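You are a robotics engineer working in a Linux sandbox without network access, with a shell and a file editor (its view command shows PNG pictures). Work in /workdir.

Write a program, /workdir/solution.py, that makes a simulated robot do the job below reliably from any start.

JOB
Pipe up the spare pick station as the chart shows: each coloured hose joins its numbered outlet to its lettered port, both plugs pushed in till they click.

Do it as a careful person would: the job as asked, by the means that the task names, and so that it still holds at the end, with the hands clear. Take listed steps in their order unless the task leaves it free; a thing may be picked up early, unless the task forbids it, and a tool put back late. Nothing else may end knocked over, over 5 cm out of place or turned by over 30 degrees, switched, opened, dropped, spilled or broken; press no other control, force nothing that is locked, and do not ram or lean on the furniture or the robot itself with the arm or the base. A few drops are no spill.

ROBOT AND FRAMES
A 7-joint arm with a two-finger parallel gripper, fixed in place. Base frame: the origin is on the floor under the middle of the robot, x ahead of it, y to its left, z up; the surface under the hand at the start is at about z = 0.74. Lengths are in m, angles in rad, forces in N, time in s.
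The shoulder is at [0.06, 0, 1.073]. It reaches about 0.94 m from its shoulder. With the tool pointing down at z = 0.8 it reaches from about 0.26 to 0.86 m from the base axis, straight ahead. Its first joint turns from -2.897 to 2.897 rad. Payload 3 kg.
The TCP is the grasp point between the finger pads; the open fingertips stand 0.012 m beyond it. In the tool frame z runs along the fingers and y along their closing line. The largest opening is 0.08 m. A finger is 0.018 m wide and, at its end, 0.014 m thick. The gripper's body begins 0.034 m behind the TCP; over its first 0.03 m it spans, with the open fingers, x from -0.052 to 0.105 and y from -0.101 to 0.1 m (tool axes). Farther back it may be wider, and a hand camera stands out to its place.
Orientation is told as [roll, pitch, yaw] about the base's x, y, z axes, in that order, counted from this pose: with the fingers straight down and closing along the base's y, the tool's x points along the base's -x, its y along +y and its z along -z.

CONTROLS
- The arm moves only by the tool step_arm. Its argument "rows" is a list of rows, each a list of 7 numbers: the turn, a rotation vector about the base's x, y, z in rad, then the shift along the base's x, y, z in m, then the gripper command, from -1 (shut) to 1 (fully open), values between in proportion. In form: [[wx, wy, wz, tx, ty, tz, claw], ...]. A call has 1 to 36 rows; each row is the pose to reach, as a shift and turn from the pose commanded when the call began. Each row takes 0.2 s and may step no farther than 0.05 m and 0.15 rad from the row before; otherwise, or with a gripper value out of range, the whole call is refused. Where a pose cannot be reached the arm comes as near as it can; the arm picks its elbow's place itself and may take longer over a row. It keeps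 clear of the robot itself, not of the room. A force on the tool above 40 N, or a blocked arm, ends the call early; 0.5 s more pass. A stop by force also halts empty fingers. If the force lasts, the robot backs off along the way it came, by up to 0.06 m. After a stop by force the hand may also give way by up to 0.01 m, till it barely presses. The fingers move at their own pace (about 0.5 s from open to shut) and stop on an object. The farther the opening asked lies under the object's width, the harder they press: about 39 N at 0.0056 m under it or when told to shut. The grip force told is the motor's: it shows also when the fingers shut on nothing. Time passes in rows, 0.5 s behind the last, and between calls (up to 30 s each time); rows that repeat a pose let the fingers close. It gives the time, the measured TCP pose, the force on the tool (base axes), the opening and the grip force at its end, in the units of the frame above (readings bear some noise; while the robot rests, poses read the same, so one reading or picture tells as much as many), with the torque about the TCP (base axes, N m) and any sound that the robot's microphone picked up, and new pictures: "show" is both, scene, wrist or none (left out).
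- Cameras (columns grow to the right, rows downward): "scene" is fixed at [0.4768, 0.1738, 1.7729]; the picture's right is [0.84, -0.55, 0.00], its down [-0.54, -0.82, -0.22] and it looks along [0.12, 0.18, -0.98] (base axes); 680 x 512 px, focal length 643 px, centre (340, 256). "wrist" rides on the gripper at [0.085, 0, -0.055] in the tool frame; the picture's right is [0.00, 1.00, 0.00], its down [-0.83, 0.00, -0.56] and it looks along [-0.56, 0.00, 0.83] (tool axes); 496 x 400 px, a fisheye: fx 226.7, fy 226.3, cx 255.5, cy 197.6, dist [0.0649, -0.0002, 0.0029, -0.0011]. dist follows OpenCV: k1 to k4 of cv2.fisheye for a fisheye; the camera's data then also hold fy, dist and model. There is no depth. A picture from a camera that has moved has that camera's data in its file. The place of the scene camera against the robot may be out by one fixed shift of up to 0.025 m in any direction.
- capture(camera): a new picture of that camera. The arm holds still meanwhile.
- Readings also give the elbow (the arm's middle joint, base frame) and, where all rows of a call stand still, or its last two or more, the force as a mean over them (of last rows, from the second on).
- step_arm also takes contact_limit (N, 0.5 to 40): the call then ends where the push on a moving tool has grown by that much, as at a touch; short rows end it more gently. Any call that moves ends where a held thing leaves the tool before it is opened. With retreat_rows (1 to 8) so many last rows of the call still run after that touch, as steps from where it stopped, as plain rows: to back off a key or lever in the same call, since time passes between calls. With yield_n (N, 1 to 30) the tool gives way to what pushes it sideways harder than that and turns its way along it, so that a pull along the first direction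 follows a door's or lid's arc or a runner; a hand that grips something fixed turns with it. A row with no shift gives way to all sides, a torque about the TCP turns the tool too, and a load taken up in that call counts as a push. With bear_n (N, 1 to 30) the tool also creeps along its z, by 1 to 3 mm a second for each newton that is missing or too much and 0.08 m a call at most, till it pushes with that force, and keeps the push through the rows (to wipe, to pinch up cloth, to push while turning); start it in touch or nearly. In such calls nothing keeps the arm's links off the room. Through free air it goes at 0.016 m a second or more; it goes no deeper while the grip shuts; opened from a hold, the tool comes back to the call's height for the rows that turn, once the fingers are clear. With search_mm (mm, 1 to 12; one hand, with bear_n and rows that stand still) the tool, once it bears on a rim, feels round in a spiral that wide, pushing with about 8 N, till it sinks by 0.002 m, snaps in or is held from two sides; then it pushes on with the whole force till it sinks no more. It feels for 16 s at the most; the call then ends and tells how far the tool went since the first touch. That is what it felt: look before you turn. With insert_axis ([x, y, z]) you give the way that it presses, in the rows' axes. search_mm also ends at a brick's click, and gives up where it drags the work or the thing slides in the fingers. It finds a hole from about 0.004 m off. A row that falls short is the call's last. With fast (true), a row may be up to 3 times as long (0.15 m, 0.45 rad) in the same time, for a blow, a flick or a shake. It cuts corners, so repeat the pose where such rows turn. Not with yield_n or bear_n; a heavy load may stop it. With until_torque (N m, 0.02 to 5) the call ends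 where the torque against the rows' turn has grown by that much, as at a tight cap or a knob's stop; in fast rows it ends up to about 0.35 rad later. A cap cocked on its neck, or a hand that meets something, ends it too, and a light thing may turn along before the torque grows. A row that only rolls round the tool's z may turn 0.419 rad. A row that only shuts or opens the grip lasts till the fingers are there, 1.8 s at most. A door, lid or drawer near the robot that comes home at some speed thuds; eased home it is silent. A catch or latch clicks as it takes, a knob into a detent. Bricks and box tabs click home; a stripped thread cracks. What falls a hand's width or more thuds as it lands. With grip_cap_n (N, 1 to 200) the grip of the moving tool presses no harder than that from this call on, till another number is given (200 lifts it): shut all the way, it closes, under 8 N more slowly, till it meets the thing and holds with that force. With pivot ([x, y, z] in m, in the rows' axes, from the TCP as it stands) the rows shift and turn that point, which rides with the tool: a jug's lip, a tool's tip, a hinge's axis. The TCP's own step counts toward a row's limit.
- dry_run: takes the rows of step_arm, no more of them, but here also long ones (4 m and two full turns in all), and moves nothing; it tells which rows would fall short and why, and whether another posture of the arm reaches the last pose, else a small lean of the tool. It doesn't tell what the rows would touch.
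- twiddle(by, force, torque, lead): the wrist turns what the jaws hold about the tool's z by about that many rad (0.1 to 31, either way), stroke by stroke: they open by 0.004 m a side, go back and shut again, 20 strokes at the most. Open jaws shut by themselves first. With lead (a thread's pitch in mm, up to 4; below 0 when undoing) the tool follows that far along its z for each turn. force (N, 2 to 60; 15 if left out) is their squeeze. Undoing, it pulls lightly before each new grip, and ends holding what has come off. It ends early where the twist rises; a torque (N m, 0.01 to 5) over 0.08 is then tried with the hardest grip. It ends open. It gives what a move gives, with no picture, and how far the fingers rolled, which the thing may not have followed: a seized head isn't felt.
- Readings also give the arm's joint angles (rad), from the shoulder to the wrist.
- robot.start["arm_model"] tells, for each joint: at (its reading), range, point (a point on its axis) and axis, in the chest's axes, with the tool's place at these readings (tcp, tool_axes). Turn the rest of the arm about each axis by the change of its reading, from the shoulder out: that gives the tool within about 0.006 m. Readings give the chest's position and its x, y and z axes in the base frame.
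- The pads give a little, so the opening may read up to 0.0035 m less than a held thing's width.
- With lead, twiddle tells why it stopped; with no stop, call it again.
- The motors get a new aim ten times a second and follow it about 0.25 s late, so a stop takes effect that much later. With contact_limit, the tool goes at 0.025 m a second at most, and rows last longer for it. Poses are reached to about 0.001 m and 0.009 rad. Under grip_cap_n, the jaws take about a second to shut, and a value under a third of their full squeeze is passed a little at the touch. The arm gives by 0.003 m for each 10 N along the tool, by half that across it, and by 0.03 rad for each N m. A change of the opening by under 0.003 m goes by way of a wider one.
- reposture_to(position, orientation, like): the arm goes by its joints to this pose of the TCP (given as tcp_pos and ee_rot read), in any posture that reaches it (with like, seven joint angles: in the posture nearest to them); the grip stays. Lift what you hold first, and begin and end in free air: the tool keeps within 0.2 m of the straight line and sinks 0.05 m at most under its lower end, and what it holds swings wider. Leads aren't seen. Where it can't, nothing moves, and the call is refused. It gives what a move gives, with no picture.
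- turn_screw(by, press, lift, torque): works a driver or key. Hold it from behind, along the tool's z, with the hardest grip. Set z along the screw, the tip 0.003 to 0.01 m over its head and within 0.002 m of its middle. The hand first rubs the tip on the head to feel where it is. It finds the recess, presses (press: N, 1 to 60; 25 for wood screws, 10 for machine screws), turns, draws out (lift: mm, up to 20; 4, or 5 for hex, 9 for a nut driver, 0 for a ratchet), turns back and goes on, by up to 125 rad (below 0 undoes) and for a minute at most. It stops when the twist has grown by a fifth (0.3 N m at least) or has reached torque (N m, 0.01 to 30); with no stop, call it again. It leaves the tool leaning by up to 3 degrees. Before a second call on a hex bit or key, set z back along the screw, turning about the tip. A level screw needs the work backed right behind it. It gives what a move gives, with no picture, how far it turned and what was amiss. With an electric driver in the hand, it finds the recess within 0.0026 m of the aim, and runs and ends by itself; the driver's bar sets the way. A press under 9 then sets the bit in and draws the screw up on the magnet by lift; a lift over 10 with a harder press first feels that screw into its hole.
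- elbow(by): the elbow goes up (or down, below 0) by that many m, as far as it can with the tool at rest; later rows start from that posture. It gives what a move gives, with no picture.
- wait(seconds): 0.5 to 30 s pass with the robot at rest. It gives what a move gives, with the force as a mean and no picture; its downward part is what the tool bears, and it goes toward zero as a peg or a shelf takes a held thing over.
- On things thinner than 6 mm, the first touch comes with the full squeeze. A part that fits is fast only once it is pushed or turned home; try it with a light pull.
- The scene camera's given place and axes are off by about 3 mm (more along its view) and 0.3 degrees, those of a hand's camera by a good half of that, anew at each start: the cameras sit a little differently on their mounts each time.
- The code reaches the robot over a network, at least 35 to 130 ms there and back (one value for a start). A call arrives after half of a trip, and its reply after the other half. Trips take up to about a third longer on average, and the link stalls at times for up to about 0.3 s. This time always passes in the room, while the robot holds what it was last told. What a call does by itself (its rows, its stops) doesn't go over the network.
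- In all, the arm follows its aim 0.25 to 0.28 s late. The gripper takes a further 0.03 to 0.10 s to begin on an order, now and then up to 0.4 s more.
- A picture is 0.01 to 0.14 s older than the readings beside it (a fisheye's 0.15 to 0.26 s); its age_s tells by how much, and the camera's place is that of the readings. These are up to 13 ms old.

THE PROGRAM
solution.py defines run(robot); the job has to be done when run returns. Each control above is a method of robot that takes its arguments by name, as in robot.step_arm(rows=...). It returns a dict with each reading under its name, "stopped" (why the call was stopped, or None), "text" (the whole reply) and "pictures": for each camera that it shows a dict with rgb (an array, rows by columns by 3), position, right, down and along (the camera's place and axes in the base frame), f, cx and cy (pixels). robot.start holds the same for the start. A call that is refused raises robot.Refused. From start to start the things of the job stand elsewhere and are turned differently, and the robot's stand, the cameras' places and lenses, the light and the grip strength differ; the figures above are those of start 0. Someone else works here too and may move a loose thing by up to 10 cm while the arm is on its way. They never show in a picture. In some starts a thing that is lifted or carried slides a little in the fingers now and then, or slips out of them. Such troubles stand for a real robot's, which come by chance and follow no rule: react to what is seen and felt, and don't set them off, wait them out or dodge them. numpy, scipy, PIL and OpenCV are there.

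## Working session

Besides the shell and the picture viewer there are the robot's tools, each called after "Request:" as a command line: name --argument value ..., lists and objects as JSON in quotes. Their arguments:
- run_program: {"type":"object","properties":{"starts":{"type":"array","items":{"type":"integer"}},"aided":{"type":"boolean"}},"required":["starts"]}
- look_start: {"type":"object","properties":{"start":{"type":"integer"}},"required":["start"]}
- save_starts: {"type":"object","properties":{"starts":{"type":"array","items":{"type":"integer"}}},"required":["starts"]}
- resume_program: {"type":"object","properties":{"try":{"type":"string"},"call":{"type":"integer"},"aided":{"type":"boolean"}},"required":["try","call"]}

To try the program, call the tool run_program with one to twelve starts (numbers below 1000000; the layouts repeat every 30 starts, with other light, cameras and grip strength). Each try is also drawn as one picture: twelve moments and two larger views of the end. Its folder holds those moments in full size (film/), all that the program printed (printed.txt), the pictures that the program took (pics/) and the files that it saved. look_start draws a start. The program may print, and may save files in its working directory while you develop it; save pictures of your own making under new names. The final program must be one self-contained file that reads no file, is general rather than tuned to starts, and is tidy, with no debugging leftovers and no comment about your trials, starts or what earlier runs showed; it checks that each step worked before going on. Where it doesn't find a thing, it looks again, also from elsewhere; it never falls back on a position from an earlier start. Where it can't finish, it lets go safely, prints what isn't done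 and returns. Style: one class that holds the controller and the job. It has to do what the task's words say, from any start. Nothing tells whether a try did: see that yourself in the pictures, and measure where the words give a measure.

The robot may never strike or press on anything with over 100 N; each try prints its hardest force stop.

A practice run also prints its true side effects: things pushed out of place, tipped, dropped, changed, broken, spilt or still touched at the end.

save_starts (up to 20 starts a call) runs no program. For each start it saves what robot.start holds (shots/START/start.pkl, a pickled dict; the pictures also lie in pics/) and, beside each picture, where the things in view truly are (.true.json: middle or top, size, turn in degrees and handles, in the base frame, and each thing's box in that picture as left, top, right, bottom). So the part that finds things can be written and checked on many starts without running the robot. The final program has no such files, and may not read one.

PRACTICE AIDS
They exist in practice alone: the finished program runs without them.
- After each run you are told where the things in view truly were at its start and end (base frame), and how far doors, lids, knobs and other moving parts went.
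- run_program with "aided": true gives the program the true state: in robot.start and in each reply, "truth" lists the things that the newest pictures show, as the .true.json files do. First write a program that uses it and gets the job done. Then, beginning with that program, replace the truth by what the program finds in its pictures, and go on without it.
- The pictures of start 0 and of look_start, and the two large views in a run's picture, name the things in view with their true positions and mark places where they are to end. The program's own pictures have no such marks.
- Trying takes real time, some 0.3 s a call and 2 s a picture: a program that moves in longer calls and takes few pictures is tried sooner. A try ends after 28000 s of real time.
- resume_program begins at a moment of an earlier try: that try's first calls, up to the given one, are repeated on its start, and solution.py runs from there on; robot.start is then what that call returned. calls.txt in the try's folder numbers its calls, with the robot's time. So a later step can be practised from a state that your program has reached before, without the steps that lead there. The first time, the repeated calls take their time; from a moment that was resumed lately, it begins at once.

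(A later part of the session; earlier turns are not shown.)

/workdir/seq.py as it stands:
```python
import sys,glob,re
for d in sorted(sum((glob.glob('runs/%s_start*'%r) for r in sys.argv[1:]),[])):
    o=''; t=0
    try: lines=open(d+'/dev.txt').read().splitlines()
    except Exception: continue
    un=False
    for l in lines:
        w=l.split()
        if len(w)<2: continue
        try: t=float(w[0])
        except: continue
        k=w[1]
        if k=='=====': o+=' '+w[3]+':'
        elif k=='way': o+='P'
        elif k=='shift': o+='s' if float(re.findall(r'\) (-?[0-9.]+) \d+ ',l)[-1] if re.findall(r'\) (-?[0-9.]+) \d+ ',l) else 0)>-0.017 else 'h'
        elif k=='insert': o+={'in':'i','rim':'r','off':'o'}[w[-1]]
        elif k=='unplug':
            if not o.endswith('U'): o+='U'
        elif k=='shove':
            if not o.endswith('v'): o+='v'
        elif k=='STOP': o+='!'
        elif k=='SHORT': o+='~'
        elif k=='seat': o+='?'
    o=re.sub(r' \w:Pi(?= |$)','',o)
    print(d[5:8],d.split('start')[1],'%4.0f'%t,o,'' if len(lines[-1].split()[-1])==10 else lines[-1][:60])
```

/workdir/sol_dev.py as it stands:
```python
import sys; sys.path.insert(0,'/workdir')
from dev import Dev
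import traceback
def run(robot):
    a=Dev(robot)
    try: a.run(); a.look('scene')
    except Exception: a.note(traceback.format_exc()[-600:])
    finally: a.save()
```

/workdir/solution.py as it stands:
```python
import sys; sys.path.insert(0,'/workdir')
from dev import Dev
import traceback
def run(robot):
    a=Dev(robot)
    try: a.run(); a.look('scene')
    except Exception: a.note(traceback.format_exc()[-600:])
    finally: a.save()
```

```bash
cd /workdir; ls runs | tail -20
```

```text
039_start117
039_start118
039_start119
039_start120
039_start75
039_start91
040_start109
040_start121
040_start122
040_start123
040_start124
040_start125
040_start126
040_start127
040_start128
040_start129
040_start130
040_start139
041_start120
041_start121
```

```bash
cd /workdir && cp core.py core_v13.py && cp sol_dev.py solution.py && python3 - <<'EOF'
import json,glob,numpy as np
for s in range(30):
    f=glob.glob(f'shots/{s}/pics/*scene*.true.json') or glob.glob(f'shots/{s}/**/*scene*.true.json',recursive=True)
    T=json.load(open(f[0]))
    T=T if isinstance(T,list) else T.get('things',T)
    if s==0: print([t['name'] for t in T])
    st=[t for t in T if 'plate' in t['name'] or 'station' in t['name']]
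    if st:
        c=np.array(st[0].get('centre') or st[0].get('top')); print(s, c.round(3), round(float(np.hypot(c[0]-0.06,c[1])),3), end=' | ')
EOF
```

```text
['blue air hose', 'blue hose plug', 'blue hose plug', 'red air hose', 'red hose plug', 'red hose plug', 'green air hose', 'green hose plug', 'green hose plug', 'yellow air hose', 'yellow hose plug', 'yellow hose plug', 'black air hose', 'black hose plug', 'black hose plug']
```

```bash
cd /workdir && for d in runs/0{31,32,34,35,36,37,38,39,40}_start*; do s=${d##*start}; l=$(grep -m1 " station " $d/dev.txt 2>/dev/null); [ -n "$l" ] && echo "$((s%30)) $l"; done | python3 -c "
import sys,re,numpy as np
D={}
for l in sys.stdin:
    k=int(l.split()[0]); v=[float(x) for x in re.findall(r'\[([^\]]*)\]',l)[0].split()]; D[k]=v
for k,v in sorted(D.items(),key=lambda kv:-np.hypot(kv[1][0]-.06,kv[1][1])): print(k,'%.3f'%np.hypot(v[0]-.06,v[1]),'%.0f'%np.degrees(np.arctan2(v[1],v[0]-.06)),end=' | ')
"
```

```text
0 0.616 32 | 1 0.607 37 | 13 0.568 31 | 15 0.568 31 | 29 0.558 36 | 26 0.558 36 | 3 0.557 36 | 14 0.557 36 | 27 0.556 36 | 6 0.520 30 | 21 0.520 30 | 28 0.508 35 | 4 0.502 41 | 25 0.501 41 | 7 0.488 22 | 20 0.488 22 | 11 0.471 28 | 23 0.459 34 | 2 0.459 34 | 18 0.452 40 | 10 0.452 40 | 8 0.443 20 | 5 0.424 26 | 9 0.424 26 | 16 0.424 26 | 19 0.424 26 | 17 0.424 26 | 22 0.424 26 | 12 0.410 33 | 24 0.410 33 | 
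```

Request:
run_program --starts '[150,151,163,165,180,181,179,153]' --aided true

```text
start 150: the program ran to its end; ended at 919 s after 1051 calls; force stops 0; side effects: none; picture: runs/042_start150/film.png
truly, at the start (base frame, m): blue air hose middle [0.406, 0.483, 0.745]; blue hose plug middle [0.499, 0.589, 0.746], turned -42.0 degrees; blue hose plug middle [0.332, 0.363, 0.746], turned -29.0 degrees; red air hose middle [0.821, 0.116, 0.743]; red hose plug middle [0.902, 0.232, 0.746], turned -37.0 degrees; red hose plug middle [0.733, 0.005, 0.746], turned -37.0 degrees; green air hose middle [0.384, 0.62, 0.743]; green hose plug middle [0.488, 0.716, 0.746], turned -45.0 degrees; green hose plug middle [0.287, 0.517, 0.746], turned -45.0 degrees; yellow air hose middle [0.749, 0.232, 0.743]; yellow hose plug middle [0.816, 0.357, 0.746], turned -30.0 degrees; yellow hose plug middle [0.673, 0.112, 0.746], turned -30.0 degrees; black air hose middle [0.459, 0.516, 0.743]; black hose plug middle [0.593, 0.562, 0.746], turned -67.0 degrees; black hose plug middle [0.326, 0.466, 0.746], turned -71.0 degrees
truly, at the end (base frame, m): blue air hose middle [0.509, 0.4, 0.864]; blue hose plug middle [0.493, 0.344, 0.806], turned -157.0 degrees; blue hose plug middle [0.561, 0.419, 0.808], turned 106.0 degrees; red air hose middle [0.52, 0.415, 0.863]; red hose plug middle [0.455, 0.384, 0.806], turned -151.0 degrees; red hose plug middle [0.589, 0.391, 0.808], turned 102.0 degrees; green air hose middle [0.594, 0.296, 0.849]; green hose plug middle [0.617, 0.363, 0.808], turned -63.0 degrees; green hose plug middle [0.624, 0.214, 0.802], turned 8.0 degrees; yellow air hose middle [0.609, 0.315, 0.862]; yellow hose plug middle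 [0.646, 0.334, 0.808], turned -100.0 degrees; yellow hose plug middle [0.596, 0.243, 0.802], turned -8.0 degrees; black air hose middle [0.602, 0.302, 0.875]; black hose plug middle [0.547, 0.292, 0.8], turned 141.0 degrees; black hose plug middle [0.673, 0.307, 0.808], turned 78.0 degrees
All five hoses are plugged in at both ends.

start 151: the program ran to its end; ended at 903 s after 929 calls; force stops 0; side effects: none; picture: runs/042_start151/film.png
truly, at the start (base frame, m): blue air hose middle [0.407, 0.547, 0.743]; blue hose plug middle [0.504, 0.65, 0.746], turned -42.0 degrees; blue hose plug middle [0.316, 0.438, 0.746], turned -42.0 degrees; red air hose middle [0.774, 0.149, 0.743]; red hose plug middle [0.89, 0.23, 0.746], turned -57.0 degrees; red hose plug middle [0.653, 0.077, 0.746], turned -57.0 degrees; green air hose middle [0.38, 0.666, 0.743]; green hose plug middle [0.482, 0.764, 0.746], turned -45.0 degrees; green hose plug middle [0.284, 0.562, 0.746], turned -45.0 degrees; yellow air hose middle [0.698, 0.224, 0.743]; yellow hose plug middle [0.796, 0.326, 0.746], turned -46.0 degrees; yellow hose plug middle [0.594, 0.128, 0.746], turned -46.0 degrees; black air hose middle [0.435, 0.617, 0.743]; black hose plug middle [0.535, 0.718, 0.746], turned -43.0 degrees; black hose plug middle [0.343, 0.51, 0.746], turned -43.0 degrees
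truly, at the end (base frame, m): blue air hose middle [0.479, 0.432, 0.86]; blue hose plug middle [0.525, 0.455, 0.809], turned 22.0 degrees; blue hose plug middle [0.458, 0.381, 0.806], turned -69.0 degrees; red air hose middle [0.494, 0.433, 0.872]; red hose plug middle [0.419, 0.419, 0.806], turned -110.0 degrees; red hose plug middle [0.554, 0.426, 0.808], turned 107.0 degrees; green air hose middle [0.563, 0.329, 0.862]; green hose plug middle [0.581, 0.398, 0.808], turned 13.0 degrees; green hose plug middle [0.589, 0.25, 0.802], turned 8.0 degrees; yellow air hose middle [0.585, 0.34, 0.875]; yellow hose plug middle [0.61, 0.37, 0.808], turned -91.0 degrees; yellow hose plug middle [0.561, 0.278, 0.802], turned -6.0 degrees; black air hose middle [0.569, 0.331, 0.875]; black hose plug middle [0.512, 0.328, 0.8], turned 145.0 degrees; black hose plug middle [0.639, 0.342, 0.808], turned 89.0 degrees
All five hoses are plugged in at both ends.

start 163: the program ran to its end; ended at 693 s after 575 calls; force stops 0; side effects: none; picture: runs/042_start163/film.png
truly, at the start (base frame, m): blue air hose middle [0.46, 0.516, 0.743]; blue hose plug middle [0.564, 0.612, 0.746], turned -45.0 degrees; blue hose plug middle [0.363, 0.413, 0.746], turned -45.0 degrees; red air hose middle [0.81, 0.118, 0.743]; red hose plug middle [0.879, 0.242, 0.746], turned -31.0 degrees; red hose plug middle [0.733, 0.0, 0.746], turned -31.0 degrees; green air hose middle [0.347, 0.538, 0.744]; green hose plug middle [0.454, 0.631, 0.746], turned -46.0 degrees; green hose plug middle [0.247, 0.439, 0.746], turned -47.0 degrees; yellow air hose middle [0.731, 0.15, 0.743]; yellow hose plug middle [0.791, 0.278, 0.746], turned -27.0 degrees; yellow hose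 plug middle [0.662, 0.026, 0.746], turned -27.0 degrees; black air hose middle [0.403, 0.576, 0.743]; black hose plug middle [0.481, 0.694, 0.746], turned -31.0 degrees; black hose plug middle [0.334, 0.452, 0.746], turned -32.0 degrees; folded teal t-shirt middle [0.15, 0.783, 0.788], turned -45.0 degrees
truly, at the end (base frame, m): blue air hose middle [0.462, 0.367, 0.855]; blue hose plug middle [0.458, 0.31, 0.806], turned -116.0 degrees; blue hose plug middle [0.525, 0.384, 0.808], turned 113.0 degrees; red air hose middle [0.485, 0.372, 0.871]; red hose plug middle [0.419, 0.348, 0.806], turned -141.0 degrees; red hose plug middle [0.554, 0.356, 0.808], turned 111.0 degrees; green air hose middle [0.564, 0.258, 0.862]; green hose plug middle [0.582, 0.328, 0.808], turned 17.0 degrees; green hose plug middle [0.589, 0.179, 0.802], turned 7.0 degrees; yellow air hose middle [0.585, 0.266, 0.877]; yellow hose plug middle [0.61, 0.299, 0.808], turned -38.0 degrees; yellow hose plug middle [0.561, 0.207, 0.802], turned -8.0 degrees; black air hose middle [0.573, 0.295, 0.861]; black hose plug middle [0.512, 0.257, 0.801], turned 159.0 degrees; black hose plug middle [0.638, 0.271, 0.809], turned 103.0 degrees
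All five hoses are plugged in at both ends.

start 165: the program ran to its end; ended at 765 s after 631 calls; force stops 0; side effects: none; picture: runs/042_start165/film.png
truly, at the start (base frame, m): blue air hose middle [0.436, 0.503, 0.743]; blue hose plug middle [0.538, 0.601, 0.746], turned -44.0 degrees; blue hose plug middle [0.34, 0.398, 0.746], turned -44.0 degrees; red air hose middle [0.803, 0.12, 0.743]; red hose plug middle [0.902, 0.221, 0.746], turned -47.0 degrees; red hose plug middle [0.696, 0.027, 0.746], turned -47.0 degrees; green air hose middle [0.359, 0.582, 0.743]; green hose plug middle [0.467, 0.675, 0.746], turned -47.0 degrees; green hose plug middle [0.258, 0.483, 0.746], turned -48.0 degrees; yellow air hose middle [0.706, 0.151, 0.743]; yellow hose plug middle [0.789, 0.266, 0.746], turned -38.0 degrees; yellow hose plug middle [0.615, 0.043, 0.746], turned -38.0 degrees; black air hose middle [0.354, 0.51, 0.743]; black hose plug middle [0.466, 0.595, 0.746], turned -51.0 degrees; black hose plug middle [0.247, 0.417, 0.746], turned -51.0 degrees; control box middle [0.824, -0.117, 0.765], turned -48.0 degrees
truly, at the end (base frame, m): blue air hose middle [0.463, 0.367, 0.856]; blue hose plug middle [0.458, 0.309, 0.806], turned -134.0 degrees; blue hose plug middle [0.525, 0.384, 0.808], turned 113.0 degrees; red air hose middle [0.483, 0.372, 0.872]; red hose plug middle [0.419, 0.349, 0.806], turned -151.0 degrees; red hose plug middle [0.553, 0.356, 0.808], turned 113.0 degrees; green air hose middle [0.555, 0.255, 0.844]; green hose plug middle [0.582, 0.327, 0.808], turned -23.0 degrees; green hose plug middle [0.589, 0.179, 0.803], turned 8.0 degrees; yellow air hose middle [0.608, 0.255, 0.866]; yellow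 hose plug middle [0.61, 0.299, 0.808], turned -43.0 degrees; yellow hose plug middle [0.561, 0.207, 0.802], turned -9.0 degrees; black air hose middle [0.579, 0.235, 0.838]; black hose plug middle [0.511, 0.257, 0.8], turned 128.0 degrees; black hose plug middle [0.639, 0.27, 0.808], turned 98.0 degrees
All five hoses are plugged in at both ends.

start 180: the program ran to its end; ended at 901 s after 1081 calls; force stops 0; side effects: none; picture: runs/042_start180/film.png
truly, at the start (base frame, m): blue air hose middle [0.406, 0.483, 0.745]; blue hose plug middle [0.499, 0.589, 0.746], turned -42.0 degrees; blue hose plug middle [0.332, 0.363, 0.746], turned -29.0 degrees; red air hose middle [0.821, 0.116, 0.743]; red hose plug middle [0.902, 0.232, 0.746], turned -37.0 degrees; red hose plug middle [0.733, 0.005, 0.746], turned -37.0 degrees; green air hose middle [0.384, 0.62, 0.743]; green hose plug middle [0.488, 0.716, 0.746], turned -45.0 degrees; green hose plug middle [0.287, 0.517, 0.746], turned -45.0 degrees; yellow air hose middle [0.749, 0.232, 0.743]; yellow hose plug middle [0.816, 0.357, 0.746], turned -30.0 degrees; yellow hose plug middle [0.673, 0.112, 0.746], turned -30.0 degrees; black air hose middle [0.459, 0.516, 0.743]; black hose plug middle [0.593, 0.562, 0.746], turned -67.0 degrees; black hose plug middle [0.326, 0.466, 0.746], turned -71.0 degrees
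truly, at the end (base frame, m): blue air hose middle [0.507, 0.396, 0.869]; blue hose plug middle [0.494, 0.345, 0.807], turned -128.0 degrees; blue hose plug middle [0.561, 0.419, 0.808], turned 108.0 degrees; red air hose middle [0.518, 0.408, 0.872]; red hose plug middle [0.455, 0.384, 0.807], turned -122.0 degrees; red hose plug middle [0.589, 0.391, 0.808], turned 102.0 degrees; green air hose middle [0.596, 0.299, 0.848]; green hose plug middle [0.617, 0.363, 0.808], turned -16.0 degrees; green hose plug middle [0.624, 0.215, 0.802], turned 7.0 degrees; yellow air hose middle [0.618, 0.312, 0.869]; yellow hose plug middle [0.645, 0.335, 0.808], turned -56.0 degrees; yellow hose plug middle [0.596, 0.243, 0.802], turned -8.0 degrees; black air hose middle [0.603, 0.301, 0.874]; black hose plug middle [0.547, 0.292, 0.8], turned 141.0 degrees; black hose plug middle [0.674, 0.306, 0.808], turned 79.0 degrees
All five hoses are plugged in at both ends.

start 181: the program ran to its end; ended at 763 s after 803 calls; force stops 0; side effects: none; picture: runs/042_start181/film.png
truly, at the start (base frame, m): blue air hose middle [0.407, 0.547, 0.743]; blue hose plug middle [0.504, 0.65, 0.746], turned -42.0 degrees; blue hose plug middle [0.316, 0.438, 0.746], turned -42.0 degrees; red air hose middle [0.774, 0.149, 0.743]; red hose plug middle [0.89, 0.23, 0.746], turned -57.0 degrees; red hose plug middle [0.653, 0.077, 0.746], turned -57.0 degrees; green air hose middle [0.38, 0.666, 0.743]; green hose plug middle [0.482, 0.764, 0.746], turned -45.0 degrees; green hose plug middle [0.284, 0.562, 0.746], turned -45.0 degrees; yellow air hose middle [0.698, 0.224, 0.743]; yellow hose plug middle [0.796, 0.326, 0.746], turned -46.0 degrees; yellow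 hose plug middle [0.594, 0.128, 0.746], turned -46.0 degrees; black air hose middle [0.435, 0.617, 0.743]; black hose plug middle [0.535, 0.718, 0.746], turned -43.0 degrees; black hose plug middle [0.343, 0.51, 0.746], turned -43.0 degrees
truly, at the end (base frame, m): blue air hose middle [0.463, 0.437, 0.854]; blue hose plug middle [0.458, 0.381, 0.807], turned -114.0 degrees; blue hose plug middle [0.525, 0.455, 0.808], turned 112.0 degrees; red air hose middle [0.488, 0.432, 0.876]; red hose plug middle [0.419, 0.419, 0.806], turned -152.0 degrees; red hose plug middle [0.554, 0.426, 0.808], turned 107.0 degrees; green air hose middle [0.561, 0.331, 0.855]; green hose plug middle [0.582, 0.398, 0.808], turned -34.0 degrees; green hose plug middle [0.589, 0.25, 0.803], turned 9.0 degrees; yellow air hose middle [0.583, 0.349, 0.863]; yellow hose plug middle [0.611, 0.37, 0.808], turned -90.0 degrees; yellow hose plug middle [0.561, 0.278, 0.802], turned -8.0 degrees; black air hose middle [0.571, 0.355, 0.869]; black hose plug middle [0.511, 0.327, 0.801], turned 129.0 degrees; black hose plug middle [0.639, 0.342, 0.808], turned 89.0 degrees
All five hoses are plugged in at both ends.

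start 179: the program ran to its end; ended at 701 s after 459 calls; force stops 0; side effects: none; picture: runs/042_start179/film.png
truly, at the start (base frame, m): blue air hose middle [0.381, 0.48, 0.743]; blue hose plug middle [0.483, 0.578, 0.746], turned -44.0 degrees; blue hose plug middle [0.285, 0.376, 0.746], turned -44.0 degrees; red air hose middle [0.701, 0.181, 0.744]; red hose plug middle [0.742, 0.316, 0.746], turned -18.0 degrees; red hose plug middle [0.647, 0.05, 0.746], turned -21.0 degrees; green air hose middle [0.314, 0.582, 0.743]; green hose plug middle [0.42, 0.676, 0.746], turned -46.0 degrees; green hose plug middle [0.215, 0.481, 0.746], turned -46.0 degrees; yellow air hose middle [0.686, 0.205, 0.743]; yellow hose plug middle [0.793, 0.298, 0.746], turned -51.0 degrees; yellow hose plug middle [0.573, 0.12, 0.746], turned -51.0 degrees; black air hose middle [0.414, 0.574, 0.743]; black hose plug middle [0.526, 0.66, 0.746], turned -50.0 degrees; black hose plug middle [0.308, 0.48, 0.746], turned -50.0 degrees; control box middle [0.788, -0.081, 0.765], turned -48.0 degrees
truly, at the end (base frame, m): blue air hose middle [0.432, 0.408, 0.844]; blue hose plug middle [0.423, 0.345, 0.807], turned -116.0 degrees; blue hose plug middle [0.49, 0.419, 0.808], turned 112.0 degrees; red air hose middle [0.441, 0.418, 0.844]; red hose plug middle [0.384, 0.384, 0.806], turned -152.0 degrees; red hose plug middle [0.518, 0.391, 0.808], turned 113.0 degrees; green air hose middle [0.527, 0.293, 0.861]; green hose plug middle [0.546, 0.363, 0.808], turned 23.0 degrees; green hose plug middle [0.554, 0.214, 0.802], turned 6.0 degrees; yellow air hose middle [0.555, 0.304, 0.874]; yellow hose plug middle [0.574, 0.334, 0.809], turned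 -49.0 degrees; yellow hose plug middle [0.525, 0.242, 0.803], turned -8.0 degrees; black air hose middle [0.534, 0.281, 0.87]; black hose plug middle [0.476, 0.293, 0.8], turned 127.0 degrees; black hose plug middle [0.603, 0.306, 0.808], turned 115.0 degrees
All five hoses are plugged in at both ends.

start 153: the program ran to its end; ended at 857 s after 551 calls; force stops 0; side effects: none; picture: runs/042_start153/film.png
truly, at the start (base frame, m): blue air hose middle [0.372, 0.508, 0.743]; blue hose plug middle [0.479, 0.601, 0.746], turned -47.0 degrees; blue hose plug middle [0.271, 0.409, 0.746], turned -47.0 degrees; red air hose middle [0.744, 0.153, 0.743]; red hose plug middle [0.829, 0.267, 0.746], turned -39.0 degrees; red hose plug middle [0.651, 0.046, 0.746], turned -39.0 degrees; green air hose middle [0.428, 0.66, 0.743]; green hose plug middle [0.543, 0.742, 0.746], turned -53.0 degrees; green hose plug middle [0.319, 0.57, 0.746], turned -53.0 degrees; yellow air hose middle [0.702, 0.197, 0.743]; yellow hose plug middle [0.789, 0.309, 0.746], turned -40.0 degrees; yellow hose plug middle [0.608, 0.092, 0.746], turned -40.0 degrees; black air hose middle [0.421, 0.581, 0.743]; black hose plug middle [0.54, 0.658, 0.746], turned -55.0 degrees; black hose plug middle [0.307, 0.497, 0.746], turned -55.0 degrees
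truly, at the end (base frame, m): blue air hose middle [0.446, 0.382, 0.881]; blue hose plug middle [0.423, 0.346, 0.806], turned -133.0 degrees; blue hose plug middle [0.489, 0.419, 0.808], turned 112.0 degrees; red air hose middle [0.447, 0.386, 0.875]; red hose plug middle [0.384, 0.384, 0.806], turned -83.0 degrees; red hose plug middle [0.518, 0.391, 0.808], turned -161.0 degrees; green air hose middle [0.521, 0.29, 0.851]; green hose plug middle [0.546, 0.363, 0.808], turned 22.0 degrees; green hose plug middle [0.554, 0.214, 0.802], turned 8.0 degrees; yellow air hose middle [0.553, 0.301, 0.876]; yellow hose plug middle [0.574, 0.335, 0.808], turned -68.0 degrees; yellow hose plug middle [0.525, 0.242, 0.802], turned -8.0 degrees; black air hose middle [0.534, 0.281, 0.869]; black hose plug middle [0.476, 0.293, 0.8], turned 131.0 degrees; black hose plug middle [0.603, 0.306, 0.808], turned 113.0 degrees
All five hoses are plugged in at both ends.
```

```bash
cd /workdir && python3 seq.py 042; grep -h "leant\|STOP\|REFUSED\|Trace\|pop" runs/042*/dev.txt | head; for s in 150 151 180 181 163 165; do echo "== $s"; grep -E "=====| lean | way " runs/042_start$s/dev.txt | awk '{ if ($2=="=====") printf "\n%s: ", $4; else if ($2=="way") printf "[%d] ", $3; else printf "lean %s sh %s tr %s sp %s; ", $3,$4,$5,$6 }' | grep -E "^[1-5]" | tr '\n' ' '; echo; done
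```

```text
042 150  916  D:sPi E:sPi 3:Prri 4:PsPi 5:Prri 
042 151  900  1:sP~Pi A:PPrriv E:sPi 3:Prri 
042 153  854  1:sPrri 2:P~Prri B:sPi D:sPi 3:Prri 
042 163  690  4:PPi 
042 165  762  E:sPi C:hPPi 
042 179  698  1:sPi D:sPi 4:PPi 
042 180  898  A:Pri B:sPi D:sPi E:sPrri 3:hPrri 
042 181  760  1:sPi A:hPi B:Prri 3:PPi 
== 150
1: [44] lean 40 sh 1 tr -164 sp 0.0200;  2: [44] lean 35 sh 1 tr 174 sp 0.0200;  3: [44] lean 5 sh 0 tr 0 sp 0.0200;  4: [51] [51] lean 10 sh 0 tr 0 sp 0.0200;  5: [44] lean 10 sh 1 tr -46 sp 0.0200;  
== 151
1: [44] lean 45 sh 1 tr 180 sp 0.0200; [44] lean 45 sh 1 tr -176 sp 0.0200;  2: [44] lean 40 sh 1 tr 178 sp 0.0200;  3: [44] lean 35 sh 0 tr 0 sp 0.0200;  4: [51] lean 20 sh 0 tr 0 sp 0.0200;  5: [44] lean 20 sh 1 tr -38 sp 0.0200;  
== 180
1: [44] lean 40 sh 1 tr -164 sp 0.0200;  2: [44] lean 35 sh 1 tr 178 sp 0.0200;  3: [44] lean 5 sh 0 tr 0 sp 0.0200;  4: [51] lean 15 sh 0 tr 0 sp 0.0200;  5: [44] lean 10 sh 1 tr -46 sp 0.0200;  
== 181
1: [44] lean 45 sh 1 tr 180 sp 0.0200;  2: [44] lean 40 sh 1 tr 178 sp 0.0200;  3: [44] [44] lean 35 sh 0 tr 0 sp 0.0200;  4: [51] lean 20 sh 0 tr 0 sp 0.0200;  5: [44] lean 20 sh 1 tr -38 sp 0.0200;  
== 163
1: [44] lean 45 sh 1 tr -176 sp 0.0200;  2: [44] lean 45 sh 1 tr 174 sp 0.0200;  3: [51] lean 40 sh 0 tr 0 sp 0.0200;  4: [51] [51] lean 30 sh 0 tr 0 sp 0.0200;  5: [44] lean 35 sh 1 tr -38 sp 0.0200;  
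== 165
1: [44] lean 45 sh 1 tr -160 sp 0.0200;  2: [44] lean 45 sh 1 tr 178 sp 0.0200;  3: [44] lean 45 sh 0 tr 0 sp 0.0200;  4: [51] lean 30 sh 0 tr 0 sp 0.0200;  5: [44] lean 30 sh 1 tr -38 sp 0.0200;  
```

```bash
cd /workdir && grep -B6 -A6 SHORT runs/042_start151/dev.txt | cut -c1-220; echo ------; grep -B6 -A6 SHORT runs/042_start153/dev.txt | cut -c1-220
```

```text
  93.4 try 45 0 0 0.0100
  93.4 ways (0.1800 0.4400 0.4400 0.7000 1.1200 0.9400)
  93.4 way 44.0000 0.0000 0.0104 0.1116
 101.6 flat True -0.0004 [ 0.4  -1.83  5.4 ]
 102.4 gauge blue -0.0006 0.7745 off -0.2 True true shift [-1.1 -0.1  0.3] w 0.0103 tilt 92
 106.0 lean 45 1 180 0.0200
 115.8    SHORT 0.1422 0.1924 [ 0.96  1.34  0.19  0.09 -0.01  2.19 -1.95] 
 115.8    dry 9 row 1, 2, 3, 4, 5, 6, 7, 8, 9 (row 1: joint 4 at its end (1 is at the shoulder); short by 0.023 m and 0.0 rad;
 115.8    dry 10 row 1, 2, 3, 4, 5, 6, 7, 8, 9, 10 (row 1: joint 4 at its end (1 is at the shoulder); short by 0.023 m and 0.0 
 115.8    dry 9 row 1, 2, 3, 4, 5, 6, 7, 8, 9 (row 1: joint 4 at its end (1 is at the shoulder); short by 0.023 m and 0.0 rad;
 115.8    dry 10 row 1, 2, 3, 4, 5, 6, 7, 8, 9, 10 (row 1: joint 4 at its end (1 is at the shoulder); short by 0.023 m and 0.0 
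 115.8    dry 10 row 1, 2, 3, 4, 5, 6, 7, 8, 9, 10 (row 1: joint 4 at its end (1 is at the shoulder); short by 0.023 m and 0.0 
 115.8    dry 9 row 1, 2, 3, 4, 5, 6, 7, 8, 9 (row 1: joint 4 at its end (1 is at the shoulder); short by 0.023 m and 0.0 rad;
------
 172.2 way 44.0000 0.0000 0.0104 0.0843
 181.1 flat True -0.0001 [-0.87  1.38  6.24]
 181.9 gauge red -0.0004 0.8626 off 0.1 True true shift [-1.6 -0.4 -0.9] w 0.0103 tilt 92
 184.8    dry 11 row 6, 7, 8 (row 6: the arm is stretched; short by 0.053 m and 0.262 rad; another posture of the arm reaches t
 184.8    dry 11 row 6, 7, 8 (row 6: the arm is stretched; short by 0.057 m and 0.279 rad; another posture of the arm reaches t
 184.8 lean 45 1 170 0.0200
 194.8    SHORT 0.1877 0.2440 [ 0.89  1.15  0.33  0.41 -0.1   2.18 -1.87] 
 215.7 plugs red -0.2400 0.0300 (([-0.216  0.115] [-0.95   0.312]) ([-0.244  0.076] [-0.438  0.899]))
 233.2 measure red | err [ 0.6  0.1 -6.6] yaw -69.7 z 0.7454 pitch 0.0 lk 0.75 | err [ 0.8  0.3 -1.1] yaw -69.7 z 0.7521 pitch -29.5 lk 0.98
 233.2 try 45 0 0 0.0100
 233.2 try 45 0 0 0.0100
 233.2 try 45 0 0 0.0100
 233.2 ways (0.9200 0.6400 0.8600)
```

View /workdir/runs/042_start150/film.png

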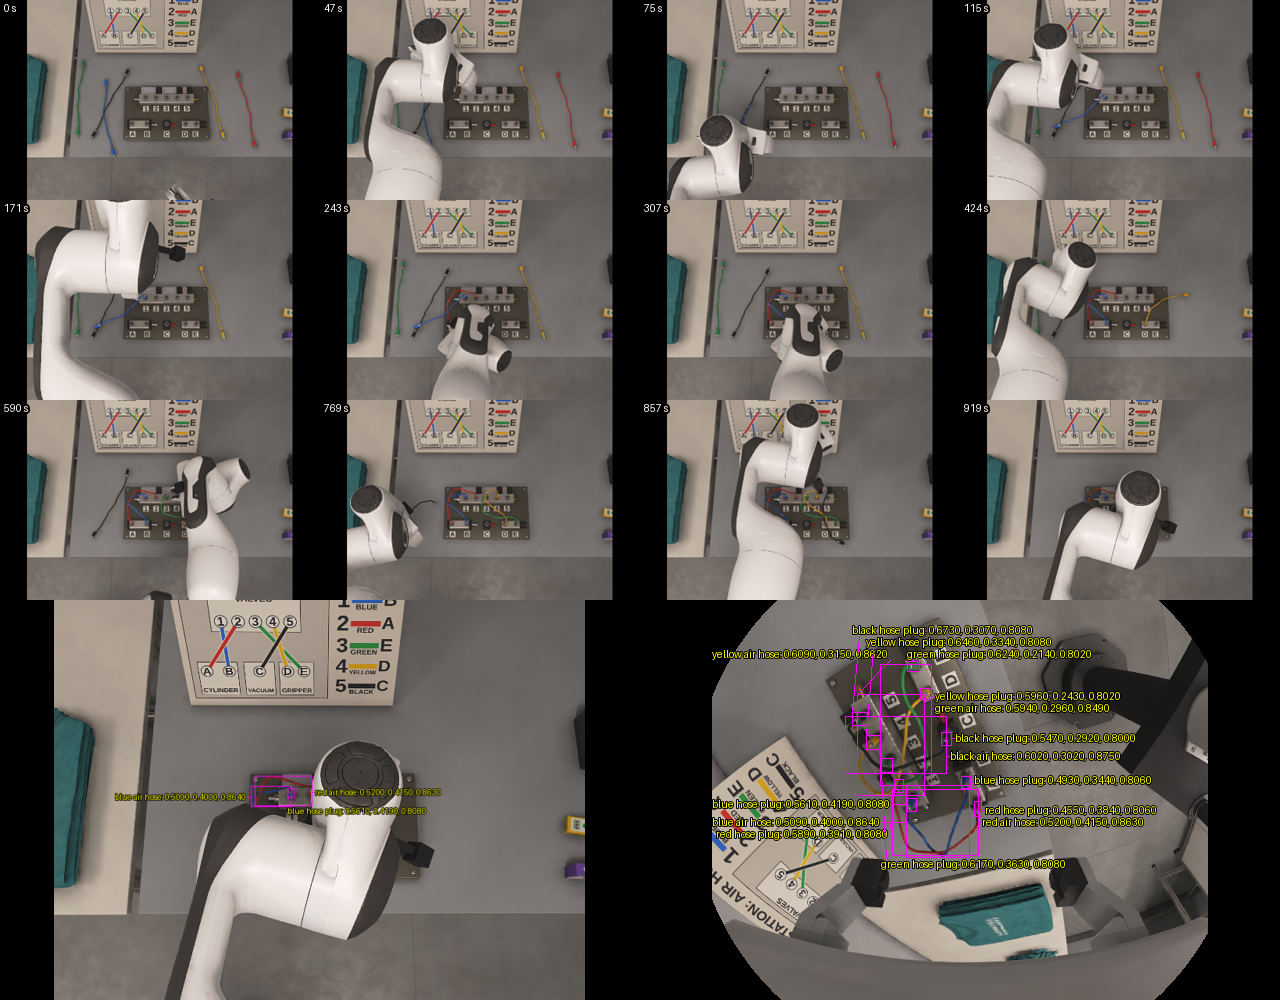

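```bash
cd /workdir && awk '$1>102 && $1<135' runs/042_start151/calls_dev.txt | cut -c1-200; grep -n -A12 "^ 115.8" runs/042_start151/calls_dev.txt | cut -c1-400 | head -30; grep -v " dry " runs/042_start151/dev.txt | sed -n 8,30p | cut -c1-200; echo; awk '$1>182 && $1<215' runs/042_start153/calls_dev.txt | cut -c1-200;  grep -A12 "^ 194.8" runs/042_start153/calls_dev.txt | cut -c1-400 | head -14
```

```text
 102.4 1 [-0.286 -0.095  0.758] F [0.3, 0.8, 0.0] w 0.0103 q [0.89 0.9  0.17 1.56 0.24 1.41 0.39] {}
 106.0 10 [-0.288 -0.095  0.941] F [-0.02, -0.22, -0.5] w 0.0103 q [ 1.06  0.17  0.1   2.22 -0.02  0.76  0.65] {}
 112.4 24 [-0.287  0.045  1.009] F [0.09, 0.4, -0.13] w 0.0103 q [ 0.85  0.45  0.27  1.62 -0.13  1.08 -1.61] {}
 115.8 14 [-0.249  0.057  0.976] F [-0.07, 0.12, -0.51] w 0.0103 q [ 0.96  1.34  0.19  0.09 -0.01  2.19 -1.95] {}
 117.7 2 [-0.249  0.057  0.976] F [-0.23, 0.15, -0.02] w 0.0194 q [ 0.96  1.34  0.19  0.09 -0.01  2.19 -1.95] {}
 119.0 3 [-0.25   0.055  1.026] F [0.7, 0.5, -0.6] w 0.0194 q [ 0.94  1.17  0.2   0.29 -0.    2.17 -1.94] {}
 127.1 24 [-0.243  0.045  1.026] F [-0.08, 0.27, -0.33] w 0.0194 q [ 0.04  1.27  1.67  1.56 -1.28  1.67  0.69] {}
 132.1 22 [-0.234  0.03   0.97 ] F [-0.3, -0.3, 0.1] w 0.0194 q [ 0.03  0.64  1.01  1.87 -0.11  0.83  1.78] {}
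32: 115.8 14 [-0.249  0.057  0.976] F [-0.07, 0.12, -0.51] w 0.0103 q [ 0.96  1.34  0.19  0.09 -0.01  2.19 -1.95] {}
33-time_s: 115.8
34-tcp_pos: [0.411, 0.5789, 0.976]
35-ee_rot: [0.396, -0.337, 2.927]
36-ft_force: [0.0, -0.2, 0.6]
37-mean force: [-0.07, 0.12, -0.51]
38-torque: [0.02, -0.05, 0.01]
39-gripper_width: 0.0103
40-grasp_force: 35.1
41-joint angles: [0.96, 1.344, 0.192, 0.094, -0.014, 2.194, -1.951]
42-elbow: [0.232, 0.2779, 1.0619]
43-joints allow a turn about the tool's z of: [4.014, -1.571]
44-chest position: [-0.0, 0.0, 1.0731]
  61.8 try 45 0 0 0.0100
  61.8 ways ()
  61.8 shift [-0.29 -0.1 ] [-0.259 -0.966] 90.0000 (False 0) 0 4 0.0159 0.1824
  83.8 plugs blue -0.2400 0.0300 (([-0.23   0.174] [0.165 0.986]) ([-0.288 -0.1  ] [-0.253 -0.968]))
  93.4 measure blue | err [ 1.3 -0.2  0.1] yaw 0.6 z 0.7461 pitch 0.0 lk 0.97 | err [ 1.1 -0.2 -0.2] yaw 0.6 z 0.7459 pitch -2.8 lk 0.97
  93.4 try 45 0 0 0.0100
  93.4 try 40 0 0 0.0100
  93.4 try 45 0 0 0.0100
  93.4 ways (0.1800 0.4400 0.4400 0.7000 1.1200 0.9400)
  93.4 way 44.0000 0.0000 0.0104 0.1116
 101.6 flat True -0.0004 [ 0.4  -1.83  5.4 ]
 102.4 gauge blue -0.0006 0.7745 off -0.2 True true shift [-1.1 -0.1  0.3] w 0.0103 tilt 92
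 106.0 lean 45 1 180 0.0200
 115.8    SHORT 0.1422 0.1924 [ 0.96  1.34  0.19  0.09 -0.01  2.19 -1.95] 
 117.7    HEARD thud
 117.7    KEY ()
 132.1 plugs blue -0.2400 0.0300 (([-0.311  0.008] [-0.974  0.228]))
 138.2 measure blue | err [ 1.6 -0.6  0.1] yaw 4.8 z 0.7461 pitch 0.0 lk 0.98 | err [ 1.4 -0.6 -0.3] yaw 4.7 z 0.7458 pitch -2.2 lk 0.98
 138.2 try 45 0 0 0.0100
 138.2 try 40 0 0 0.0100
 138.2 try 45 0 0 0.0100
 138.2 ways (0.3800 0.6700 0.6200 1.3400 0.7200 0.9400)
 138.2 way 44.0000 0.0000 0.0104 0.0974

 184.8 10 [ 0.296 -0.092  0.942] F [-0.9, 0.7, -0.4] w 0.0101 q [ 0.16  0.3  -0.08  2.02  0.03  0.82 -0.83] {}
 190.6 24 [-0.11   0.047  1.19 ] F [-0.9, 0.2, -0.2] w 0.0101 q [ 0.52  0.12  0.33  1.62 -0.04  1.41 -1.58] {}
 194.8 19 [-0.243  0.095  1.003] F [0.31, 0.32, -0.4] w 0.0101 q [ 0.89  1.15  0.33  0.41 -0.1   2.18 -1.87] {}
 200.5 24 [-0.209  0.075  0.95 ] F [0.0, -0.7, 0.2] w 0.0101 q [ 0.97  0.4   0.01  1.85 -0.    0.9  -0.36] {}
 205.9 24 [-0.201  0.066  0.875] F [0.2, -0.5, 0.2] w 0.0101 q [ 1.1   0.48 -0.17  1.96  0.48  0.7   1.5 ] {}
 208.0 3 [-0.247  0.078  0.808] F [-0.22, -0.13, 0.13] w 0.0101 q [0.96 0.66 0.03 1.87 0.78 0.6  1.26] {}
 210.4 3 [-0.245  0.079  0.767] F [0.3, -0.2, -0.1] w 0.0101 q [0.94 0.75 0.05 1.83 0.8  0.55 1.21] {'contact_limit': 12}
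 211.6 2 [-0.245  0.079  0.767] F [-0.18, -0.03, 0.11] w 0.0192 q [0.93 0.75 0.06 1.83 0.8  0.56 1.21] {}
 212.8 3 [-0.245  0.079  0.817] F [-0.7, 0.2, -0.2] w 0.0192 q [0.95 0.64 0.03 1.87 0.76 0.62 1.27] {}
 194.8 19 [-0.243  0.095  1.003] F [0.31, 0.32, -0.4] w 0.0101 q [ 0.89  1.15  0.33  0.41 -0.1   2.18 -1.87] {}
time_s: 194.8
tcp_pos: [0.4063, 0.5659, 1.0025]
ee_rot: [0.505, -0.351, 2.859]
ft_force: [-0.2, 0.2, -0.3]
mean force: [0.31, 0.32, -0.4]
torque: [-0.01, -0.02, 0.03]
gripper_width: 0.0101
grasp_force: 37.0
joint angles: [0.888, 1.154, 0.328, 0.407, -0.103, 2.178, -1.869]
elbow: [0.2412, 0.2643, 1.1292]
joints allow a turn about the tool's z of: [4.014, -1.745]
chest position: [0.0001, -0.0, 1.0729]
```

```bash
cd /workdir && grep SHORT runs/03[5-9]*/dev.txt runs/04*/dev.txt | cut -c1-160
```

```text
runs/035_start42/dev.txt: 270.0    SHORT 0.0772 1.0824 [ 0.56 -0.42  0.04  3.03  1.58  0.76 -2.42] 
runs/035_start42/dev.txt: 271.8    SHORT 0.1078 0.0000 [ 0.33 -0.47  0.28  3.03  1.58  0.86 -2.37] 
runs/035_start42/dev.txt: 763.6    SHORT 0.0529 1.0103 [ 1.68 -1.28 -1.38  2.66  2.26 -0.57 -3.64] 
runs/035_start42/dev.txt: 765.4    SHORT 0.1007 0.7860 [ 1.7  -1.13 -1.31  2.64  2.37 -0.57 -3.64] 
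runs/035_start50/dev.txt: 160.9    SHORT 0.0440 0.1080 [ 0.15  1.22 -0.37  0.46  0.49  1.46  1.8 ] 
runs/035_start57/dev.txt: 177.6    SHORT 0.2372 0.5105 [ 0.93  1.1   0.15  0.47  0.03  2.15 -1.91] 
runs/035_start59/dev.txt: 592.7    SHORT 0.0014 0.0041 [ 0.91  0.96 -0.61  1.77 -0.41  0.51 -1.25] 
runs/035_start59/dev.txt: 593.7    SHORT 0.0000 0.0000 [ 0.91  0.96 -0.61  1.78 -0.41  0.51 -1.25] 
runs/035_start59/dev.txt: 594.9    SHORT 0.0019 0.0022 [ 0.95  0.86 -0.64  1.82 -0.4   0.56 -1.31] 
runs/037_start50/dev.txt: 164.9    SHORT 0.0456 0.1083 [ 0.17  1.2  -0.4   0.49  0.52  1.45  1.79] 
runs/037_start60/dev.txt: 112.1    SHORT 0.0150 0.0068 [ 0.51  1.38  0.12  0.46  0.3   1.96 -2.55] 
runs/037_start60/dev.txt: 192.1    SHORT 0.0277 0.0073 [ 0.44  1.39  0.21  0.47  0.18  1.95 -2.58] 
runs/037_start60/dev.txt:1340.1    SHORT 0.0277 0.0017 [ 0.18  1.45  0.49  0.48  0.15  1.88 -2.3 ] 
runs/037_start60/dev.txt:1422.7    SHORT 0.0321 0.0100 [ 0.37  1.41 -0.31  0.45  0.78  1.9  -2.46] 
runs/037_start67/dev.txt: 163.1    SHORT 0.0630 0.0215 [ 0.15  1.24 -0.4   0.49  0.61  1.4   1.75] 
runs/038_start50/dev.txt: 166.4    SHORT 0.0470 0.1050 [ 0.21  1.25 -0.64  0.45  0.76  1.5   1.77] 
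runs/038_start60/dev.txt: 200.8    SHORT 0.0330 0.0020 [ 0.41  1.38  0.32  0.52  0.09  1.92 -2.56] 
runs/038_start60/dev.txt: 618.1    SHORT 0.0236 0.0008 [ 0.3   1.41  0.43  0.47  0.04  1.91 -2.45] 
runs/038_start60/dev.txt: 669.3    SHORT 0.0339 0.0000 [ 0.15  1.45  0.6   0.51  0.05  1.87 -2.27] 
runs/038_start60/dev.txt: 762.9    SHORT 0.0334 0.0022 [ 0.21  1.42  0.3   0.46  0.23  1.84 -2.36] 
runs/038_start73/dev.txt: 466.8    SHORT 0.0161 0.0010 [ 0.31  1.41  0.39  0.47  0.02  2.09 -2.61] 
runs/038_start73/dev.txt: 494.3    SHORT 0.0327 0.0031 [ 0.23  1.34  0.56  0.43 -0.11  2.22 -2.56] 
runs/038_start73/dev.txt: 545.5    SHORT 0.0269 0.0000 [ 0.23  1.45  0.49  0.43 -0.05  2.08 -2.57] 
runs/038_start73/dev.txt: 617.1    SHORT 0.0264 0.0022 [ 0.23  1.4   0.43  0.46 -0.12  2.02 -2.7 ] 
runs/038_start75/dev.txt: 507.1    SHORT 0.0171 0.0000 [ 0.35  1.34  0.2   0.56  0.18  2.05 -2.65] 
runs/038_start75/dev.txt: 538.4    SHORT 0.0422 0.0104 [ 0.28  1.36  0.35  0.44  0.04  2.17 -2.63] 
runs/038_start75/dev.txt: 596.3    SHORT 0.0281 0.0021 [ 0.24  1.38  0.37  0.54  0.06  2.04 -2.59] 
runs/038_start75/dev.txt: 672.1    SHORT 0.0311 0.0020 [ 0.42  1.4  -0.3   0.45  0.53  2.05 -2.83] 
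runs/038_start90/dev.txt: 104.1    SHORT 0.0154 0.0000 [ 0.5   1.31  0.14  0.57  0.27  1.91 -2.56] 
runs/038_start90/dev.txt: 182.0    SHORT 0.0301 0.0058 [ 0.45  1.42  0.21  0.42  0.18  1.97 -2.57] 
runs/038_start90/dev.txt: 605.6    SHORT 0.0329 0.0028 [ 0.33  1.43  0.45  0.44 -0.03  1.94 -2.51] 
runs/038_start90/dev.txt: 650.8    SHORT 0.0266 0.0000 [ 0.17  1.43  0.52  0.51  0.12  1.86 -2.28] 
runs/038_start90/dev.txt: 738.1    SHORT 0.0320 0.0109 [ 0.18  1.39  0.37  0.53  0.16  1.81 -2.35] 
runs/039_start120/dev.txt: 575.1    SHORT 0.0238 0.0020 [ 0.33  1.41  0.36  0.45  0.1   1.92 -2.46] 
runs/039_start120/dev.txt: 622.8    SHORT 0.0271 0.0000 [ 0.2   1.45  0.44  0.46  0.19  1.89 -2.3 ] 
runs/039_start75/dev.txt: 528.7    SHORT 0.0176 0.0022 [ 0.31  1.39  0.36  0.5   0.05  2.07 -2.61] 
runs/039_start75/dev.txt: 577.7    SHORT 0.0206 0.0000 [ 0.24  1.42  0.43  0.45 -0.    2.08 -2.58] 
runs/039_start75/dev.txt: 657.0    SHORT 0.0157 0.0028 [ 0.18  1.39  0.48  0.49 -0.11  1.99 -2.62] 
runs/039_start91/dev.txt: 622.9    SHORT 0.0289 0.0000 [ 0.37  1.44  0.37  0.45  0.19  1.96 -2.4 ] 
runs/039_start91/dev.txt: 754.9    SHORT 0.0350 0.0000 [ 0.31  1.37  0.21  0.53  0.26  1.86 -2.46] 
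runs/040_start121/dev.txt: 557.5    SHORT 0.0327 0.0035 [ 0.37  1.41  0.35  0.51  0.22  1.94 -2.41] 
runs/040_start121/dev.txt: 726.9    SHORT 0.0227 0.0000 [ 0.23  1.42  0.62  0.49  0.    1.96 -2.31] 
runs/040_start121/dev.txt:1343.3    SHORT 0.0183 0.0076 [ 0.32  1.4   0.16  0.44  0.31  1.91 -2.46] 
runs/040_start127/dev.txt: 175.5    SHORT 0.0645 0.0291 [ 0.19  1.27 -0.58  0.46  0.78  1.44  1.74] 
runs/040_start127/dev.txt: 774.8    SHORT 0.0335 0.0269 [-0.15  1.22 -0.39  0.43  0.82  2.54 -3.22] 
runs/042_start151/dev.txt: 115.8    SHORT 0.1422 0.1924 [ 0.96  1.34  0.19  0.09 -0.01  2.19 -1.95] 
runs/042_start153/dev.txt: 194.8    SHORT 0.1877 0.2440 [ 0.89  1.15  0.33  0.41 -0.1   2.18 -1.87] 
```

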